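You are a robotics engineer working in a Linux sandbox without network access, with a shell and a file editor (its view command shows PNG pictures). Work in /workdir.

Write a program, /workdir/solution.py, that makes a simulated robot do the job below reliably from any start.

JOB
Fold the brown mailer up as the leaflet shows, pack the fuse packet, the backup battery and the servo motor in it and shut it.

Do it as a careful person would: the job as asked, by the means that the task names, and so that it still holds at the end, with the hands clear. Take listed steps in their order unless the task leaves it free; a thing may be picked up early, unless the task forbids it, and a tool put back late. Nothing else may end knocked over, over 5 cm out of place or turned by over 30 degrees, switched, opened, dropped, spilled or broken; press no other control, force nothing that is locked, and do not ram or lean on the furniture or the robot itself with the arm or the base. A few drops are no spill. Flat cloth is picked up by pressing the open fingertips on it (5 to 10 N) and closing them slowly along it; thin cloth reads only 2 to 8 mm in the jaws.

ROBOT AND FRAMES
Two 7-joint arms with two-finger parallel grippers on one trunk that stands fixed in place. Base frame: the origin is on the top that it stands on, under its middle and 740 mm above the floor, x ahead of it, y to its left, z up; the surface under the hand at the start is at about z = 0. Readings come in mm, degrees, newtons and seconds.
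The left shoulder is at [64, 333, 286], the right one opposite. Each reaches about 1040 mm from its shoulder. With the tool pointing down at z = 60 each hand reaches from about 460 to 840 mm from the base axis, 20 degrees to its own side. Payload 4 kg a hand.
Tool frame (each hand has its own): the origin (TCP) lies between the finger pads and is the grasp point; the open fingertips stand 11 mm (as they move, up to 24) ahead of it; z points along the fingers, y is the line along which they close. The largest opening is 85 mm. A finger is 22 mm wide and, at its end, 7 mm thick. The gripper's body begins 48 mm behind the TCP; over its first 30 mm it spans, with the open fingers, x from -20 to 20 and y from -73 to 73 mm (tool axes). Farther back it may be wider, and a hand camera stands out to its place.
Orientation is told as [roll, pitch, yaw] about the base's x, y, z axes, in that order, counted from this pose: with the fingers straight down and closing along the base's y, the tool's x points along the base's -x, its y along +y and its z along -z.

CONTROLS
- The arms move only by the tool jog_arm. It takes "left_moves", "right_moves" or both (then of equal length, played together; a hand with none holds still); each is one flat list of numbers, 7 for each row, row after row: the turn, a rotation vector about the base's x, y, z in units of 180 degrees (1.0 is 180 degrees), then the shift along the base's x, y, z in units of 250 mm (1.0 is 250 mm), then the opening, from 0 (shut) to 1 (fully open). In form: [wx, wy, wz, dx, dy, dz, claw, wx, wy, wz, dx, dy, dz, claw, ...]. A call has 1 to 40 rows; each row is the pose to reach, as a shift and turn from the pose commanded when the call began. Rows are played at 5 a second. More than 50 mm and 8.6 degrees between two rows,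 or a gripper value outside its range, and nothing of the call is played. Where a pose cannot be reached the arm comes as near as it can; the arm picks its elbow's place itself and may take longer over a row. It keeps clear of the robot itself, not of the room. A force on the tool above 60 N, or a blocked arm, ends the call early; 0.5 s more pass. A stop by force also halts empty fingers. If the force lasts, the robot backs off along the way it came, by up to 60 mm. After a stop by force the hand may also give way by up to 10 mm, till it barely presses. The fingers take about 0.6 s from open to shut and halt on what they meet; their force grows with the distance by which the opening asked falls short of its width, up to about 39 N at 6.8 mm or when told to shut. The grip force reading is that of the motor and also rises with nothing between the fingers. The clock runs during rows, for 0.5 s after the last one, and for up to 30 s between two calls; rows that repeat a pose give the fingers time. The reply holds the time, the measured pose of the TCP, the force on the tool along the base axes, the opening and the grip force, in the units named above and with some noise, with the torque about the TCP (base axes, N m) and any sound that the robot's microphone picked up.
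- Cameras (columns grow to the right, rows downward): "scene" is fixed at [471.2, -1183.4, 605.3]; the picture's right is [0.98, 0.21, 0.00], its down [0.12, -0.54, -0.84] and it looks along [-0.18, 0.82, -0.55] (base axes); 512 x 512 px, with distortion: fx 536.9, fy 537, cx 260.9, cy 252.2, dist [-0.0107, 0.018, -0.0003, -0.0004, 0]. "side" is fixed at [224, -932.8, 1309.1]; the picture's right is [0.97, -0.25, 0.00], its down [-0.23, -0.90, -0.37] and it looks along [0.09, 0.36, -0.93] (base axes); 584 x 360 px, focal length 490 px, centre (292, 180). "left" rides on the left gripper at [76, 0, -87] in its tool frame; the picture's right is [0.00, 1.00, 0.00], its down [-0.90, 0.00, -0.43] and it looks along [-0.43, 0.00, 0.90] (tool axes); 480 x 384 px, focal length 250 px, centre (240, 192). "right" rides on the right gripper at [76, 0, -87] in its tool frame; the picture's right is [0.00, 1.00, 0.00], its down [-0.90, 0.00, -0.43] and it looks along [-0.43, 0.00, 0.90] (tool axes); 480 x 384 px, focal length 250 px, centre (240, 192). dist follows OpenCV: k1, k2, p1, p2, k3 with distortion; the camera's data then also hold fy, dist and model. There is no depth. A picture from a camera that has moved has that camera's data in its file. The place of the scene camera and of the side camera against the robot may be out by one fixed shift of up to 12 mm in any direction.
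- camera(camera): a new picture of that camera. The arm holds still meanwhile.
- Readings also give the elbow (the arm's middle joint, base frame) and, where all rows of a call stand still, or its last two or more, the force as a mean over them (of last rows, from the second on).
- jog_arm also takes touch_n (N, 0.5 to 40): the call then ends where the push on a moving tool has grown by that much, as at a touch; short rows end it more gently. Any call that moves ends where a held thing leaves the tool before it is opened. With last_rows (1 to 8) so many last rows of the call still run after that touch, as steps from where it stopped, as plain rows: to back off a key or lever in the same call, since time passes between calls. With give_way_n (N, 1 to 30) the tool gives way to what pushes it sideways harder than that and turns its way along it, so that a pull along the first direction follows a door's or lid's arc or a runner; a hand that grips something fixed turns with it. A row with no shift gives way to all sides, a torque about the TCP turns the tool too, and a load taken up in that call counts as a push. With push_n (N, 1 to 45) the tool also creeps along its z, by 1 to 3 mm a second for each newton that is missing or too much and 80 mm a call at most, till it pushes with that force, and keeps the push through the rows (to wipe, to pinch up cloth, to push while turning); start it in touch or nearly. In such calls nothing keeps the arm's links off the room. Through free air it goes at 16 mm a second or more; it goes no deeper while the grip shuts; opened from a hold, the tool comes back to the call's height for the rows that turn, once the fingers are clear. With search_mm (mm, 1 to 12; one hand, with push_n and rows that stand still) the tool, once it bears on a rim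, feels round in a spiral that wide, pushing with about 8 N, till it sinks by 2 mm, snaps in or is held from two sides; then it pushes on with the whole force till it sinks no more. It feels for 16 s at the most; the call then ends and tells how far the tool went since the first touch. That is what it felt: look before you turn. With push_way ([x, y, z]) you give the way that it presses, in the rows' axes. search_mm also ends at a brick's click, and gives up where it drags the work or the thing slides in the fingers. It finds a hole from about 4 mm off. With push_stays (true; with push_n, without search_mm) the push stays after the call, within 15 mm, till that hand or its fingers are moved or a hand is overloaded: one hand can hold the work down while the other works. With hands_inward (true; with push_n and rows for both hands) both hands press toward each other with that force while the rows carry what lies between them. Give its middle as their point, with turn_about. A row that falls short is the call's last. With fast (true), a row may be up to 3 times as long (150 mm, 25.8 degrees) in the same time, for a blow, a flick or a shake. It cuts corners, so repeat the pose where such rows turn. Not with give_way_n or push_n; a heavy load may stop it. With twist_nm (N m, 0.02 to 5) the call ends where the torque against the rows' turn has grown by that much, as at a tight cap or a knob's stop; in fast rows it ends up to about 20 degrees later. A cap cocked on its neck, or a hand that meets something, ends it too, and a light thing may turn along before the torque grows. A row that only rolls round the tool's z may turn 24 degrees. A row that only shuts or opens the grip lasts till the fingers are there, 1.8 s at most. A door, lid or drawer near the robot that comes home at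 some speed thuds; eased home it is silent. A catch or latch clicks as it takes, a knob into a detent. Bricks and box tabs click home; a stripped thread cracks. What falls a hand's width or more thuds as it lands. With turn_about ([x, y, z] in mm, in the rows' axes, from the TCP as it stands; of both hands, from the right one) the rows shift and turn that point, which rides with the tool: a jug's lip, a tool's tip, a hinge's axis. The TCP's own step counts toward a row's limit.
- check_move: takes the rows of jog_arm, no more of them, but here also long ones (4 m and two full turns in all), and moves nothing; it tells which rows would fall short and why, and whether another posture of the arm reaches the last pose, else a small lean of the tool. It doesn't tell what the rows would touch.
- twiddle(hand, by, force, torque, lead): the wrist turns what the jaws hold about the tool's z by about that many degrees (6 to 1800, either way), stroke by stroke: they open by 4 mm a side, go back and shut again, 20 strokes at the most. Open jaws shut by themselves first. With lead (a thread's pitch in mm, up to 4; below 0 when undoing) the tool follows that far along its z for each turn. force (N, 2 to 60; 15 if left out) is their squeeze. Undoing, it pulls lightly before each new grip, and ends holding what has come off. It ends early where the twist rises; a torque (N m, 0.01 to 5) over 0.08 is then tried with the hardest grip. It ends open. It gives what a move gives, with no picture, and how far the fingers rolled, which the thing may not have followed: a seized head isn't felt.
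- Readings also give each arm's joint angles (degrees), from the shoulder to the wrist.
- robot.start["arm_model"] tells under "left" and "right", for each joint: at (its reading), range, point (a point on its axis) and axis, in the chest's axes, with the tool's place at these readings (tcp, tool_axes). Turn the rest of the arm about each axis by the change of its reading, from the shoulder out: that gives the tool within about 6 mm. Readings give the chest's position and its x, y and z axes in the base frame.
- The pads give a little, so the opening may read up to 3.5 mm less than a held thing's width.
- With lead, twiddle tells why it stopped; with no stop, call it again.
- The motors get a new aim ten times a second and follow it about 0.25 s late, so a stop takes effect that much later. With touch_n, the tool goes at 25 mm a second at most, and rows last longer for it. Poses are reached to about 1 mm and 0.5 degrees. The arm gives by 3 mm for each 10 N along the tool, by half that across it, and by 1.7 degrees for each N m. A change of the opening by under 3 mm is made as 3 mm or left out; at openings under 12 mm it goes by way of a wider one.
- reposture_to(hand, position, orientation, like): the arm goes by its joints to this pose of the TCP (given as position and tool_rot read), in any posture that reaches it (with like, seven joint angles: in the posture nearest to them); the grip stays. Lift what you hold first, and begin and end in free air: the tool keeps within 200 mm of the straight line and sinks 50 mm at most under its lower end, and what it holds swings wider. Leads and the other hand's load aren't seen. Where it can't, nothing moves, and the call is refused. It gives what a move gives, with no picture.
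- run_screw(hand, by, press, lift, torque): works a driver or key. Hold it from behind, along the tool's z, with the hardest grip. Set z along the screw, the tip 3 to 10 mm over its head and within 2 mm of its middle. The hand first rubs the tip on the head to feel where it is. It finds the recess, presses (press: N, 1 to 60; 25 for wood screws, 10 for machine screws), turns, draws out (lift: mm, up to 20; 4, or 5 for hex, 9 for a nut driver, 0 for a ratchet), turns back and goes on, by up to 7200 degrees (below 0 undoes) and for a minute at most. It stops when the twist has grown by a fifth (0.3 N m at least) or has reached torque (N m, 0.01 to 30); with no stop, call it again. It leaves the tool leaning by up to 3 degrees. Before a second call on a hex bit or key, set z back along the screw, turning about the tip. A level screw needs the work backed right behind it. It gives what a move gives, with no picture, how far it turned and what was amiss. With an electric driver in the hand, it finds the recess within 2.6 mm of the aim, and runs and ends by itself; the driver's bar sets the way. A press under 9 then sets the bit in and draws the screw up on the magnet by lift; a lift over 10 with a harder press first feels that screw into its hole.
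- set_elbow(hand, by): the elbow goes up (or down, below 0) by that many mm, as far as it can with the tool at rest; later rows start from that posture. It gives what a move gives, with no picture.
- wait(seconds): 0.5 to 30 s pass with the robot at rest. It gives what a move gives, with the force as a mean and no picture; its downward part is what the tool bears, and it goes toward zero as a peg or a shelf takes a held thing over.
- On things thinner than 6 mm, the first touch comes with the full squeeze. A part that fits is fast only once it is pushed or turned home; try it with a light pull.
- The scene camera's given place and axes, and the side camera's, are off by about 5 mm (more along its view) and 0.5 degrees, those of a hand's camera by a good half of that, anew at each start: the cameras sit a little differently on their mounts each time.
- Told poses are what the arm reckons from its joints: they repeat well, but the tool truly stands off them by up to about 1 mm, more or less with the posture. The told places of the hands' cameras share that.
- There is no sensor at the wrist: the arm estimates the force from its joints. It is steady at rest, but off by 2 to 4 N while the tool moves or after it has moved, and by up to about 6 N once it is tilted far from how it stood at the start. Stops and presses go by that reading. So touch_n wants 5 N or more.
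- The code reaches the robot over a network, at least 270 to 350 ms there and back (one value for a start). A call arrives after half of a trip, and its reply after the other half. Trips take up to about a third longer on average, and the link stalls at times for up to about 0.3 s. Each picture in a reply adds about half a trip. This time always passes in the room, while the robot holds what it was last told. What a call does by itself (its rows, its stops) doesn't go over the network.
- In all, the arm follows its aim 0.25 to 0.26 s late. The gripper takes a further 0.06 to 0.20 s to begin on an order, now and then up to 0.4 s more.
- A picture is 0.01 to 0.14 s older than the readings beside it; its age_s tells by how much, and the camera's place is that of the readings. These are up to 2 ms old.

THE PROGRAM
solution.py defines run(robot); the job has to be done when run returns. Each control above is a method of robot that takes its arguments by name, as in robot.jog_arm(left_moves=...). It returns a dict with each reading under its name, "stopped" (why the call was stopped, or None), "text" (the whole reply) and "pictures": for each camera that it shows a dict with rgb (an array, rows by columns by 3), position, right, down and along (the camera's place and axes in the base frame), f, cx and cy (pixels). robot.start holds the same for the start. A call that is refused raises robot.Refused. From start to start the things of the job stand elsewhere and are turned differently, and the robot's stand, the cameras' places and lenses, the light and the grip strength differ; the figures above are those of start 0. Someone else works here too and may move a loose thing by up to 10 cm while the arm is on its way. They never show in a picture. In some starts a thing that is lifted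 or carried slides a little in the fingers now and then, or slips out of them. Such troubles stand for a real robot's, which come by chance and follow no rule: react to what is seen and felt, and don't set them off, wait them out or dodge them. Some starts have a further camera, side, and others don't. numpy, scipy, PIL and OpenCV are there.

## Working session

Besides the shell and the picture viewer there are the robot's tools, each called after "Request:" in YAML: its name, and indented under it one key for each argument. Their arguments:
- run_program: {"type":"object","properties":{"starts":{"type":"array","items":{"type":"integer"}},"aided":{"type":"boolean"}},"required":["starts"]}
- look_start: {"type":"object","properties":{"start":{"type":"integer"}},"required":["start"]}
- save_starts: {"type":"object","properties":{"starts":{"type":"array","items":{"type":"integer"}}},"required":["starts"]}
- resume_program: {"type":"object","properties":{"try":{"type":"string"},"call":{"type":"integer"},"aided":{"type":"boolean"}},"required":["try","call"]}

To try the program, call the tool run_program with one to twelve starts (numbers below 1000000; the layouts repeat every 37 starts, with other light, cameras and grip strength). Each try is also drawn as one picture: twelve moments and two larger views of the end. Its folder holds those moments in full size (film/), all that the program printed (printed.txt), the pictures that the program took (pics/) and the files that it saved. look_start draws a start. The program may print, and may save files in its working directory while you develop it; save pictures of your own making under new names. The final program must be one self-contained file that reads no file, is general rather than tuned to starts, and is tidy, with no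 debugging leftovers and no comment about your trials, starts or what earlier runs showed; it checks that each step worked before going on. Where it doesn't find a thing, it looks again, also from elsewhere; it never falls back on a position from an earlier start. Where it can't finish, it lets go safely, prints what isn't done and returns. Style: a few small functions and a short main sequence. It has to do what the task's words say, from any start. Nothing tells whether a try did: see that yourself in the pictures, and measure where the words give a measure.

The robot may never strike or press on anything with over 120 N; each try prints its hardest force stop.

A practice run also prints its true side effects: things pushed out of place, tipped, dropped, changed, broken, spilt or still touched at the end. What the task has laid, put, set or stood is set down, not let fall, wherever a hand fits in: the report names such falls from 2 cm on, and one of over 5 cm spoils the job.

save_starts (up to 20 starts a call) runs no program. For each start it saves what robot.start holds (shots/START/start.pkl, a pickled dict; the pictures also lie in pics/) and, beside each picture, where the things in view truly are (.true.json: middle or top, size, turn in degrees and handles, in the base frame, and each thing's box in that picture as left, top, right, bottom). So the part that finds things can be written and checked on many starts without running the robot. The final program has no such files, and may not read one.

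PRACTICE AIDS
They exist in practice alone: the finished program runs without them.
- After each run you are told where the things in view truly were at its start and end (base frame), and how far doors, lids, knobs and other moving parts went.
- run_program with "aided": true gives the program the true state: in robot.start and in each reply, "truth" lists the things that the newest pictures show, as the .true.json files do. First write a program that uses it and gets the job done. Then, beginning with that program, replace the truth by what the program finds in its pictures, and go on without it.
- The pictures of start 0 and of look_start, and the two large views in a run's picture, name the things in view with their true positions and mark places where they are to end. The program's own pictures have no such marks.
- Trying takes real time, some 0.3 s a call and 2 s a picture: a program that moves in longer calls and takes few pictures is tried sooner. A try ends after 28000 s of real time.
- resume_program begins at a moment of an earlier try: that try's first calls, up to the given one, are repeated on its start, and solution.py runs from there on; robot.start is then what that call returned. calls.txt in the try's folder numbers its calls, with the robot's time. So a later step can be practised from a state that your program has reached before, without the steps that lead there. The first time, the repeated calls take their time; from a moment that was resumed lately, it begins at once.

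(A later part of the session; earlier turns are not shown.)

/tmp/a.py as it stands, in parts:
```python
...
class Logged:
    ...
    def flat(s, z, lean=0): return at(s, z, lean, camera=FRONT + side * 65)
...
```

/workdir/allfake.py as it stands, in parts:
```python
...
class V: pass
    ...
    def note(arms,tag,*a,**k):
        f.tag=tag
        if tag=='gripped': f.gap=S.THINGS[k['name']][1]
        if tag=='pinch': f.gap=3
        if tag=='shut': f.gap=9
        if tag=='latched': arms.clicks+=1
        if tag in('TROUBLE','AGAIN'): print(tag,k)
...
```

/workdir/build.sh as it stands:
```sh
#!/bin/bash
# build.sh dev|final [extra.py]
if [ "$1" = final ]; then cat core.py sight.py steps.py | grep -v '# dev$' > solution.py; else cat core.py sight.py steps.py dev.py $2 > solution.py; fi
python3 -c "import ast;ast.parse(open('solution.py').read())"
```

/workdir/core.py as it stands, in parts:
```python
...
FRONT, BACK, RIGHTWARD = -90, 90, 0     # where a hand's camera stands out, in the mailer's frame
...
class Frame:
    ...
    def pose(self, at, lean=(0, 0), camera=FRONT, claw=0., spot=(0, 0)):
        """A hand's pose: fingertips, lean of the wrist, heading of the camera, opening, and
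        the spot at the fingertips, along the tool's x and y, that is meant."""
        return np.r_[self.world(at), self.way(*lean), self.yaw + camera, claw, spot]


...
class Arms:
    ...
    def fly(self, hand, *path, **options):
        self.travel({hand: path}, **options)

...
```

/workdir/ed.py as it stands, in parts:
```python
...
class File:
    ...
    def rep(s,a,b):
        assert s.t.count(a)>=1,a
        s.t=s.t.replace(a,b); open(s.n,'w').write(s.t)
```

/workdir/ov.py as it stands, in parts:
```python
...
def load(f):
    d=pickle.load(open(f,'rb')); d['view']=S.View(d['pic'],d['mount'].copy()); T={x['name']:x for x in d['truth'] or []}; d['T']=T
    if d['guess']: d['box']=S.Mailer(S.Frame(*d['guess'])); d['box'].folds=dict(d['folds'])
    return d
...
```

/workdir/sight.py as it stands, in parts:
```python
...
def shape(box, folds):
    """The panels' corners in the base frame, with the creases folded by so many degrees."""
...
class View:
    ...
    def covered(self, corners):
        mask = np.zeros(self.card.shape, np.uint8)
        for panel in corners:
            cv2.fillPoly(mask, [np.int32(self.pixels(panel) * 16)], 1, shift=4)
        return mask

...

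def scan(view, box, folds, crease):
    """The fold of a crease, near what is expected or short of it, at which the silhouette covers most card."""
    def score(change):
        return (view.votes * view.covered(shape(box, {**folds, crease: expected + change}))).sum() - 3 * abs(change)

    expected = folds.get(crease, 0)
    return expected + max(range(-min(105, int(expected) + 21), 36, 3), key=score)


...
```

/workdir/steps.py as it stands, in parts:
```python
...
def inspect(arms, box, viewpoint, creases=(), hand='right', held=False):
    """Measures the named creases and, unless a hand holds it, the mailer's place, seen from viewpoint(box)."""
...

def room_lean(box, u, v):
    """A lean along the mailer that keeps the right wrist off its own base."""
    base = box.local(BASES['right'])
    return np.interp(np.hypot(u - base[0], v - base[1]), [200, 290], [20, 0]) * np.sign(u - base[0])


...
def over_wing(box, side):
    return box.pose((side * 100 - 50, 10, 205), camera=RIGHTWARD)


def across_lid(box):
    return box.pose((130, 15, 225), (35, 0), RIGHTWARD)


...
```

```bash
cd /workdir; sed -n 400,750p steps.py
```

```text
    note(arms, 'over', box)  # dev
    arms.go('right', arc(135), arc(115), arc(95), tip(20, 55, 35), tip(90, 90, 30), step=20)
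    arms.unpin('left', raised(hold, 20), near)
    arms.fly('right', tip(100, 180, 20), tip(100, 280, 0), raised(beside_lid(box), 120))
    box.folds.update({'front': 80, 'back': 87, 'lid': 14, 'left back ear': -18, 'right back ear': -18})
    inspect(arms, box, beside_lid, ['back', 'lid'])
    return box.folds['back'] > 76


# ---------------------------------------------------------------- ears and side walls

LID_HINGE, LID_LENGTH = np.array([0, 59.7, 64.5]), 111.6


def lid_tilt(box):
    return box.folds['back'] + box.folds['lid'] - 90


def on_lid(box, pose):
    """A pose that is meant for an upright lid, for the lid as it leans."""
    return swung(pose, box.world(LID_HINGE), box.way(1, 0), lid_tilt(box))


def from_side(box, side, place, gap):
    """The jaws across the upright lid, reaching in from one side; the place is told from the lid's hinge."""
    lean = np.interp(place[0], [120, 170], [45, 28])
    return box.pose(LID_HINGE + np.multiply(place, [side, 1, 1]), (side * lean, 0), RIGHTWARD, gap / 85)


def lean_lid(arms, box):
    """Pinches the lid from the side and bends it back, so that its wings are out of the side walls' way."""
    def grip(tilt, gap=0, u=65):
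        return swung(from_side(box, 1, (u, behind, 70), gap), box.world(LID_HINGE + [0, behind, 0]), box.way(1, 0), tilt)

    bring(arms, box, FOR_SIDES, beside_lid, ['back', 'lid'])
    tilt, behind = lid_tilt(box), polar(63, min(box.folds['back'], 86))[0]
    with front_held(arms, box, -1, 70):
        arms.fly('right', grip(tilt, 50, 170), grip(tilt, 50, 120), grip(tilt, 50))
        pinch(arms, 'right', grip(tilt))
        arms.go('right', *map(grip, np.linspace(tilt, -22, 8)), rest=20)
        note(arms, 'bent', box, hand='right')  # dev
        arms.fly('right', grip(-14), grip(-7), grip(-7, 34), grip(-7, 34, 120), grip(-7, 34, 170), step=25)
    box.folds.update({'back': 79, 'lid': 0})
    inspect(arms, box, beside_lid, ['back', 'lid'])
    leans = lid_tilt(box) < 3
    if leans:
        box.folds['lid'] = 0
    return leans


def fold_ears(arms, box, side):
    """Folds both ears of one side in, well past square."""
    hand = SIDES[side]
    ears = [hand + ' front ear', hand + ' back ear']

    def at(u, v, z, out=35, inward=0):
        return box.pose((side * u, wall * v, z), (side * out, -wall * inward))

    def arc(fold):
        c, s = polar(1, fold)
        off, radius = 1.5 + 11 * abs(c) + 6 * abs(s), np.interp(fold, [30, 90], [43, 38])
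        return at(95 + radius * c + off * s, 59 - radius * s + off * c, np.interp(fold, [110, 145], [15, 10]),
                  np.interp(fold, [45, 90], [45, 38]) if wall > 0 else 35, np.interp(fold, [80, 150], [0, 20]))

    bring(arms, box, FOR_SIDES, beside_lid)
    with front_held(arms, box, -side, 70):
        for wall in (-1, 1):
            arms.fly(hand, *([at(175, 0, 30, 37), at(175, 95, 25, 37), at(140, 90, 15, 45)] if wall > 0
                             else [at(140, 90, 100), at(138, 90, 15)]))
            arms.go(hand, *map(arc, (*range(0, 91, 15), *range(100, 155, 10), 155)), step=20, rest=10)
            note(arms, 'ear', box, hand=hand)  # dev
            arms.fly(hand, arc(135), arc(110), arc(85), at(150, 10, 30, 38), step=20)
        box.folds.update(dict.fromkeys(ears, 82))
        inspect(arms, box, lambda box: beside_wall(box, side), ears, hand, held=True)
    return min(box.folds[ear] for ear in ears) > 55


class SideWall:
    """The poses and strokes with which a hand rolls a side wall over the ears and into its slots.
    Places are told by how far out from the wall's foot they are, and how high."""

    def __init__(self, arms, box, side):
        self.arms, self.box, self.side, self.hand = arms, box, side, SIDES[side]

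    def jaws(self, out, z, lean=0, gap=0, spot=0):
        side = self.side
        return self.box.pose((side * (98 + out), -18, z), (side * lean, 0), FRONT, gap / 85, (0, side * spot))

    def pad(self, out, z, lean=5, gap=51):
        return self.jaws(out, z, lean, gap, -gap / 2)

    def astride(self, z, gap):
        """Astride the wall, and leaning so far that the palm meets its rim before the fingertips meet the floor."""
        return self.box.pose((self.side * (100 - max(gap, 10) / 2), 34, z), (0, -42), FRONT, gap / 85)

    def go(self, *path, **options):
        self.arms.go(self.hand, *path, **options)

    def curl(self):
        """Lifts the inner wall by its edge and curls it up on its own crease."""
        arms, pad = self.arms, self.pad
        push = dict(push_n=9, push_way=[*self.box.way(-self.side, 0), 0])
        arms.fly(self.hand, pad(140, 130), pad(140, 9))
        table = arms.level(self.hand)
        self.go(pad(128, table), step=3, rest=5, **push)
        self.go(raised(arms.aim[self.hand], 24), step=3, **push)
        self.go(*[pad(*polar(63, fold) + [66, table - np.interp(fold, [25, 90], [0, 10])])
                  for fold in range(35, 96, 10)], step=20)
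        note(arms, 'curl', self.box, hand=self.hand)  # dev

    def swing(self):
        """Pinches the inner wall, swings the outer one up by it, and lets it go where it stays."""
        def grip(fold, gap=0, along=30):
            lean = np.interp(fold, [38, 82], [0, 14])
            return self.jaws(*polar(69, fold) + polar(along, 90 + lean) + [0, 2], -lean, gap)

        self.go(grip(0, 22), step=15)
        pinch(self.arms, self.hand, grip(0))
        self.go(*map(grip, (*range(10, 81, 10), 84)), rest=8)
        note(self.arms, 'swing', self.box, hand=self.hand)  # dev
        self.go(*map(grip, (72, 60, 50, 40)), grip(40, 24), grip(40, 24))
        self.arms.fly(self.hand, grip(40, 24, 90), step=25)
        note(self.arms, 'rest', self.box, hand=self.hand)  # dev

    def gather(self):
        """One finger pushes the wall upright while the other turns the inner wall down over the ears.
        Tells whether all three layers are then between the jaws."""
        pad = self.pad
        self.arms.fly(self.hand, pad(140, 130, 20, 46), pad(140, 60, 42, 46), pad(115, 24, 42, 46), step=25)
        self.go(*[pad(out, z, 42, 46) for out, z in ((92, 25), (62, 39), (38, 49), (20, 52), (4, 52))], step=12)
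        note(self.arms, 'up', self.box, hand=self.hand)  # dev
        self.go(pad(3, 46, 0, 49), pad(3, 31, 0, 39), pad(2, 19, 0, 26), step=8, turn=5)
        note(self.arms, 'down', self.box, hand=self.hand)  # dev
        self.go(self.jaws(-3, 12), step=8, rest=3)
        note(self.arms, 'shut', self.box, hand=self.hand)  # dev
        return 7 < self.arms.gap(self.hand) < 14

    def latch(self):
        """Presses the rim down with the palm, so that the tabs click into their slots."""
        arms, astride, clicks = self.arms, self.astride, self.arms.clicks
        self.go(self.pad(2, 12, 0, 15), self.pad(2, 12, 0, 15), astride(27, 15), step=12)
        self.go(astride(27, 8))
        note(arms, 'astride', self.box, hand=self.hand)  # dev
        pressed = shifted(astride(5, 8), self.box.way(-12 * (self.side < 0), -10))      # the arm gives aslant
        for _ in range(4):
            cut_short = arms.go(self.hand, pressed, step=4, rest=12, loaded=True, push_n=42, push_way=[0, 0, -1])
            if not cut_short or arms.clicks > clicks:
                break
        note(arms, 'latched', self.box, hand=self.hand, clicks=arms.clicks)  # dev
        arms.aim[self.hand] = raised(arms.aim[self.hand], 0 if cut_short else -25)

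    def leave(self):
        self.go(with_claw(self.arms.aim[self.hand], .55), rest=2)
        self.arms.fly(self.hand, self.jaws(-3, 45, 0, 47), step=15)
        self.arms.fly(self.hand, self.jaws(0, 120, 0, 47), self.jaws(90, 150, 20, 47), step=25)


def roll_wall(arms, box, side):
    """Raises a side wall, turns its inner wall down over the ears and presses it home."""
    wall, hand = SideWall(arms, box, side), SIDES[side]
    creases = outer, _, inner = [f'{hand} {part}' for part in ('wall', 'rim', 'inner wall')]
    bring(arms, box, FOR_SIDES if side > 0 else FOR_LID, beside_lid, [outer, inner])
    with front_held(arms, box, -side, 65):
        inspect(arms, box, lambda box: beside_wall(box, side), [outer, inner], hand, held=True)
        if box.folds[outer] < 25:
            if box.folds[inner] < 25:
                wall.curl()
            else:
                arms.fly(hand, wall.jaws(90, 130, 0, 70), wall.jaws(90, 32, 0, 70))
            box.folds[inner] = 46
            wall.swing()
        box.folds.update(zip(creases, (45, 25, 65)))
        if wall.gather():
            wall.latch()
        wall.leave()


def lock_wall(arms, box, side, clicks):
    """Tells by new clicks whether the side wall's tabs are in their slots."""
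    if arms.clicks == clicks:
        roll_wall(arms, box, side)
    if arms.clicks > clicks:
        parts = [f'{SIDES[side]} {part}' for part in ('wall', 'rim', 'inner wall', 'front ear', 'back ear')]
        box.folds.update(dict.fromkeys([*parts, 'front', 'back'], 90))
    return arms.clicks > clicks


# ---------------------------------------------------------------- the lid

def fold_wing(arms, box, side):
    """One finger backs the lid while the other folds the wing nearly flat on it."""
    hand = SIDES[side]
    wing = hand + ' wing'

    def jaws(u, front, back):
        return on_lid(box, from_side(box, side, (u, -(front + back) / 2, 48), front - back))

    bring(arms, box, FOR_LID, before_box)
    aside = box.pose((side * 180, -40, 205), (side * 15, 0), RIGHTWARD)
    arms.fly(hand, aside)
    with front_held(arms, box, -side, 45):
        arms.fly(hand, jaws(170, 40, -5), jaws(170, -28, -73), jaws(133, -28, -73))
        arms.go(hand, jaws(132, -5, -50), jaws(129, 15, -30), jaws(116, 32, -18), jaws(94, 38, -12), step=15)
        arms.go(hand, jaws(76, 33, -7), jaws(63, 19, -3), step=10)
        arms.go(hand, jaws(58, 8, -1.5), step=5, rest=15)
        note(arms, 'wing', box, hand=hand)  # dev
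        arms.fly(hand, jaws(63, 20, -8), jaws(78, 36, -10), jaws(125, 36, -10), jaws(170, 40, -5), step=25)
        arms.fly(hand, *straighten(box, side))
        box.folds[wing] = 96
        inspect(arms, box, lambda box: over_wing(box, side), [wing], hand, held=True)
        arms.fly(hand, aside)
    return box.folds[wing] > 50


def straighten(box, side):
    """A way up that bends the wrist back in the plane of its arm."""
    return [box.pose((side * 170, 20, 170), (side * 42, -side * 14), RIGHTWARD),
            box.pose((side * 170, 0, 200), (side * 14, -side * 4), RIGHTWARD)]


def fold_tuck(arms, box):
    """The left hand pinches the tuck from the side and rolls it forward."""
    crease = LID_HINGE + [0, 0, LID_LENGTH]

    def grip(fold, claw=0., u=60):
        pose = box.pose(crease + [-u, 0, 36], (-90, 0), RIGHTWARD, claw)
        return on_lid(box, swung(pose, box.world(crease), box.way(1, 0), fold))

    bring(arms, box, FOR_LID, before_box)
    with front_held(arms, box, 1, 45):
        arms.fly('left', box.pose((-130, 30, 215), (-43, 12), RIGHTWARD, .7), grip(0, .7, 105), grip(0, .7))
        arms.go('left', grip(0))
        arms.go('left', *map(grip, range(8, 129, 8)), rest=5)
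        note(arms, 'tuck', box, hand='left')  # dev
        arms.go('left', *map(grip, range(120, 70, -8)))
        arms.fly('left', grip(72, .3), grip(72, .3, 105), grip(60, .3, 150), *straighten(box, -1))
    box.folds['tuck'] = 68
    arms.fly('right', box.pose((170, -30, 225), (20, 0), RIGHTWARD))
    inspect(arms, box, across_lid, ['tuck'], held=True)
    arms.fly('right', box.pose((150, -50, 200), (15, 0), RIGHTWARD))
    return box.folds['tuck'] > 35


def shut_lid(arms, box):
    """The left hand holds the box down by its rim. The right one takes lid and tuck between its open
    fingers, so that the tuck enters behind the front wall, and then presses the lid home."""
    def point(along, under, tilt):
        c, s = polar(1, tilt)
        return LID_HINGE + [25, -along * s - under * c, along * c - under * s]

    def hook(tilt, behind=0):
        back = point(np.interp(tilt, [20, 55], [90, 62]), -1.5 - behind, tilt)
        _, v, z = back - point(99.9, 33, tilt)
        gap = np.hypot(v, z)
        return box.pose(back, (0, -np.degrees(np.arctan2(z, v))), RIGHTWARD, gap / 85, (0, -gap / 2))

    def press(along, tilt, lean=0, gap=50):
        return box.pose(point(along, -1.5, tilt), (0, -lean), RIGHTWARD, gap / 85, (0, -gap / 2))

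    bring(arms, box, FOR_LID, before_box if lid_tilt(box) < 10 else across_lid)
    aside, tilt = box.pose((-170, 0, 130), (-22, 0), -155), round(lid_tilt(box))
    arms.fly('left', aside, box.pose((-104, 15, 74), (-22, 0), -155))
    arms.pin('left', 20)
    box.folds.update({'back': 90, 'lid': 90, 'tuck': 90})
    if tilt < 55:
        arms.fly('right', raised(beside_lid(box), 80), raised(hook(tilt, 15), 75), step=30)
        arms.go('right', hook(tilt, 15), hook(tilt + 4), step=15)
        note(arms, 'hooked', box, hand='right')  # dev
        arms.go('right', *map(hook, (*range(tilt + 9, 56, 5), 58, 61, 64, 67)))
        note(arms, 't67', box, hand='right')  # dev
        arms.go('right', press(70, 69, 8, 70), press(82, 74, 0, 60), press(90, 79), step=6)
    else:
        arms.fly('right', raised(press(90, 50), 60), press(90, 50))
    arms.go('right', press(95, 85), press(95, 91), press(95, 95), step=3.5, rest=10)
    note(arms, 'pressed', box, hand='right')  # dev
    arms.fly('right', press(95, 85), press(95, 50), step=8)
    arms.unpin('left', aside, RESTS['left'])
    view = inspect(arms, box, across_lid, ['lid'])
    box.folds['lid'] = scan(view, box, {**box.folds, 'lid': 90}, 'lid')
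    note(arms, 'lid', lid=box.folds['lid'])  # dev
    return lid_tilt(box) > 86


# ---------------------------------------------------------------- the job

def clear_hands(arms):
    """Lets go, draws both hands back along their fingers, and takes them up and away."""
    def let_go(hand):
        pose = with_claw(raised(arms.measured(hand), 3), min(1, (arms.gap(hand) + 15) / 85))
        arms.go(hand, pose, rest=2)
        way = -tool_of(pose)[1][:, 2] * np.interp(pose[2], [150, 250], [90, 0])
        arms.fly(hand, shifted(pose, way[:2], way[2]), step=25)

    def withdraw(hand):
        arms.fly(hand, at_least(arms.aim[hand], 260), step=25)
        arms.fly(hand, RESTS[hand])

    for action in (let_go, withdraw, withdraw):
        for hand in ('right', 'left'):
            with suppress(Unfinished, arms.robot.Refused):
                action(hand)


def insist(what, step, arms, *arguments):
    """Does a step until its own check passes."""
    reason = 'it would not stay'
    for _ in range(4):
        try:
            if step(arms, *arguments):
                return
        except (Unfinished, arms.robot.Refused) as trouble:
            reason = trouble
            note(arms, 'TROUBLE', what=what, why=str(trouble))  # dev
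            clear_hands(arms)
            get_ready(arms)
        note(arms, 'AGAIN', what=what)  # dev
    raise Unfinished(f'{what}, and what follows ({reason})')


def do_job(arms):
    get_ready(arms)
    box, views = survey(arms)
    places = make_room(arms, views)
    insist('raising the front wall', raise_front, arms, box)
    insist('raising the back wall', raise_back, arms, box)
    insist('leaning the lid back', lean_lid, arms, box)
    for side in (-1, 1):
        insist(f'folding the {SIDES[side]} ears', fold_ears, arms, box, side)
    for side in (1, -1):
        insist(f'locking the {SIDES[side]} wall', lock_wall, arms, box, side, arms.clicks)
    for name in THINGS:
        insist(f'packing the {name}', pack, arms, box, name, places)
    insist('folding the right wing', fold_wing, arms, box, 1)
    insist('folding the tuck', fold_tuck, arms, box)
    insist('folding the left wing', fold_wing, arms, box, -1)
    insist('shutting the lid', shut_lid, arms, box)


def run(robot):
    robot = Logged(robot)  # dev
    arms = Arms(robot)
    try:
        do_job(arms)
    except (Unfinished, robot.Refused) as trouble:
        print('Not done:', trouble)
    clear_hands(arms)
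    finish(arms)  # dev
```

```bash
cd /workdir; cat > e4.py <<'EOF'
from ed import File
s=File('sight.py')
s.rep('''def scan(view, box, folds, crease):
    """The fold of a crease, near what is expected or short of it, at which the silhouette covers most card."""
    def score(change):
        return (view.votes * view.covered(shape(box, {**folds, crease: expected + change}))).sum() - 3 * abs(change)

    expected = folds.get(crease, 0)
    return expected + max(range(-min(105, int(expected) + 21), 36, 3), key=score)
''','''def cover(view, box, folds):
    """How well the mailer's silhouette covers the card in a view, and nothing else."""
    return (view.votes * view.covered(shape(box, folds))).sum()


def looks_folded(view, box, crease):
    """Whether a crease looks more as it is expected to than flat."""
    return cover(view, box, box.folds) > cover(view, box, {**box.folds, crease: 0})


def scan(view, box, folds, crease):
    """The fold of a crease, near what is expected or short of it, at which the silhouette covers most card."""
    expected = folds.get(crease, 0)
    return expected + max(range(-min(105, int(expected) + 21), 36, 3),
                          key=lambda change: cover(view, box, {**folds, crease: expected + change}) - 3 * abs(change))
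''')
s=File('steps.py')
s.rep('''        box.folds[wing] = 96
        inspect(arms, box, lambda box: over_wing(box, side), [wing], hand, held=True)
        arms.fly(hand, aside)
    return box.folds[wing] > 50
''','''        folded = confirm(arms, box, hand, over_wing(box, side), wing, 96)
        arms.fly(hand, aside)
    return folded
''')
s.rep('''    box.folds['tuck'] = 68
    arms.fly('right', box.pose((170, -30, 225), (20, 0), RIGHTWARD))
    inspect(arms, box, across_lid, ['tuck'], held=True)
    arms.fly('right', box.pose((150, -50, 200), (15, 0), RIGHTWARD))
    return box.folds['tuck'] > 35
''','''    arms.fly('right', box.pose((170, -30, 225), (20, 0), RIGHTWARD))
    folded = confirm(arms, box, 'right', across_lid(box), 'tuck', 68)
    arms.fly('right', box.pose((150, -50, 200), (15, 0), RIGHTWARD))
    return folded
''')
s.rep('''def room_lean(box, u, v):''','''def confirm(arms, box, hand, viewpoint, crease, fold):
    """Tells whether a flap, seen from viewpoint, has stayed at about that fold."""
    view = arms.view(hand, viewpoint)
    box.folds[crease] = fold
    note(arms, 'confirm', box, view=view, guess=box, creases=[crease], margin=cover(view, box, box.folds) - cover(view, box, {**box.folds, crease: 0}))  # dev
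    if not looks_folded(view, box, crease):
        box.folds[crease] = 0
    return box.folds[crease] > 0


def room_lean(box, u, v):''')
EOF
python3 e4.py; cat ed.py; ./build.sh dev; python3 allfake.py 6 7 2>/dev/null | tail -20
```

```text
"""ed.py helpers for editing the sources"""
class File:
    def __init__(s,n): s.n=n; s.t=open(n).read()
    def rep(s,a,b):
        assert s.t.count(a)>=1,a
        s.t=s.t.replace(a,b); open(s.n,'w').write(s.t)
== 6 [333.0, -456.0] -7.0
[153 t=415 after shut] l: J4 39..61 J5 -0..26 J6 60..87 J7 58..76 gap (16, 21, 34) low 47 self 247
[154 t=416 after shut] l: J4 40..40 J5 27..27 J6 87..87 J7 57..57 gap (16, 21, 34) low 47 self 247
[155 t=420 after astride] l: J4 40..42 J5 29..35 J6 87..87 J7 52..57 gap (14, 21, 34) low 25 self 247
[156 t=422 after latched] l: J4 42..42 J5 36..36 J6 87..87 J7 51..51 gap (18, 21, 34) low 22 self 247
```

```bash
cd /workdir; for d in runs/072_start37 runs/072_start42 runs/073_start43; do echo == $d; grep -E 'battery' $d/log.txt | cut -c1-150; done; cat lg.sh
```

```text
== runs/072_start37
#9 t20 locate err[1.1 0.3 2. ] name=backup battery score=0.82
#20 t48 sight err[ 3.2  2.7 -1. ] name=backup battery score=0.75
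#23 t54 gripped name=backup battery gap=32.8
#24 t58 set name=backup battery gap=23.6 z=32.84
#28 t63 locate err[-0.8 -0.6  2. ] name=backup battery score=0.63
#44 t100 locate err[-0.9 -0.5 -1. ] name=backup battery score=0.63
#225 t555 packed name=backup battery score=0
#227 t559 sight err[-1.4  0.3 -1. ] name=backup battery score=0.79
#230 t565 gripped name=backup battery gap=33.2
#232 t572 set name=backup battery gap=32.8 z=18.87
#236 t577 packed err[-2.1 -1.3 -2. ] name=backup battery score=0.72
== runs/072_start42
#9 t19 locate err[-2.5  0.6  0. ] name=backup battery score=0.75
#20 t43 sight err[2.9 0.8 0. ] name=backup battery score=0.75
#23 t49 gripped name=backup battery gap=32.8
#24 t50 set name=backup battery gap=22.9 z=32.21
#28 t56 locate err[-2.  -1.6  1. ] name=backup battery score=0.64
#192 t467 packed name=backup battery score=0
#194 t471 sight err[1.3 0.9 1. ] name=backup battery score=0.75
#197 t478 gripped name=backup battery gap=33.1
#199 t485 set name=backup battery gap=33.1 z=11.98
#203 t491 packed err[ 1.1 -0.2 -1. ] name=backup battery score=0.75
== runs/073_start43
#9 t20 locate err[ 0.3 -0.8 -1. ] name=backup battery score=0.76
#20 t44 sight err[ 3.5  1.8 -1. ] name=backup battery score=0.76
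#23 t49 gripped name=backup battery gap=22.8
#27 t53 sight err[1.6 0.6 1. ] name=backup battery score=0.77
#29 t55 sight err[3. 2. 1.] name=backup battery score=0.76
#32 t62 gripped name=backup battery gap=32.9
#34 t65 set name=backup battery gap=32.9 z=5.84
#47 t86 locate err[-0.4 -1.5  0. ] name=backup battery score=0.63
#211 t494 packed name=backup battery score=0
#213 t499 sight err[3.8 1.4 0. ] name=backup battery score=0.77
#216 t506 gripped name=backup battery gap=33.1
#218 t513 set name=backup battery gap=32.9 z=13.03
#222 t518 packed err[2.1 0.9 1. ] name=backup battery score=0.75
#!/bin/bash
# lg.sh run pattern : filtered logs of all starts of a run
for d in runs/$1_start*; do echo "== ${d##*_}"; grep -E "$2" $d/log.txt | sed -e 's/L[FB]E=[78][0-9] //g' -e 's/front=\(89\|90\) //' -e 's/  */ /g' -e 's/ J3 [-0-9]*//' | cut -c1-${3:-170}; done
```

```bash
cd /workdir; sed -n 1,40p runs/072_start42/log.txt | cut -c1-220 | grep -n -A8 -B3 '#23 '; python3 - <<'EOF'
import pickle,glob
for f in ['runs/073_start43/v020.pkl','runs/073_start43/v027.pkl','runs/073_start43/v029.pkl']:
    d=pickle.load(open(f,'rb'))
    print([ {k:v for k,v in t.items() if k!='box'} for t in d['truth'] if 'battery' in t['name']])
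import numpy as np,cv2
ims=[pickle.load(open(f,'rb'))['pic']['rgb'] for f in ['runs/073_start43/v020.pkl','runs/073_start43/v029.pkl']]
cv2.imwrite('v/a.png',np.hstack(ims)[...,::-1])
EOF
sed -n 20,27p runs/073_start43/calls.txt | cut -c1-250
```

```text
6-#14 t33 gripped name=fuse packet gap=36.0
7-#16 t38 set name=fuse packet gap=36.0 z=10.14
8-#20 t43 sight err[2.9 0.8 0. ] name=backup battery score=0.75
9:#23 t49 gripped name=backup battery gap=32.8
10-   #24 jog_arm ['stopped in row 4 (right hand): the held thing left the tool; the commanded pose is now the measured one']
11-#24 t50 set name=backup battery gap=22.9 z=32.21
12-#28 t56 locate err[-0.1 -1.5  0. ] name=fuse packet score=0.7
13-#28 t56 locate err[-2.  -1.6  1. ] name=backup battery score=0.64
14-#28 t56 locate err[-9.7  2.1  1. ] name=servo motor score=0.87
15-#30 t62 inspect err[-0.9  0.4 -0.5] share=0.89 | 
16-#36 t80 edge err[2.  0.1 1.5]  |  | r [  74 -119    0] F[  2 -17   0] gap 0.0 J3 18 o[36 34  4]
17-#37 t85 lifted err[2.  0.1 1.5]  | front=65 | r [ 73 -84  58] F[ 2 -9  7] gap 0.0 J3 24
[{'name': 'backup battery', 'centre': [469.0, -615.0, 9.0], 'size': [52.0, 33.0, 17.0], 'yaw': 35.0, 'tilt': 0, 'foot_top_z': [0.0, 17.0]}]
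[{'name': 'backup battery', 'centre': [468.0, -681.0, 9.0], 'size': [52.0, 33.0, 17.0], 'yaw': 46.0, 'tilt': 0, 'foot_top_z': [0.0, 17.0]}]
[{'name': 'backup battery', 'centre': [468.0, -681.0, 9.0], 'size': [52.0, 33.0, 17.0], 'yaw': 46.0, 'tilt': 0, 'foot_top_z': [0.0, 17.0]}]
20 43.9 s camera
21 46.0 s jog_arm
22 48.0 s jog_arm
23 49.4 s jog_arm
24 50.7 s jog_arm
25 51.9 s jog_arm
26 53.2 s jog_arm
27 53.5 s camera
```

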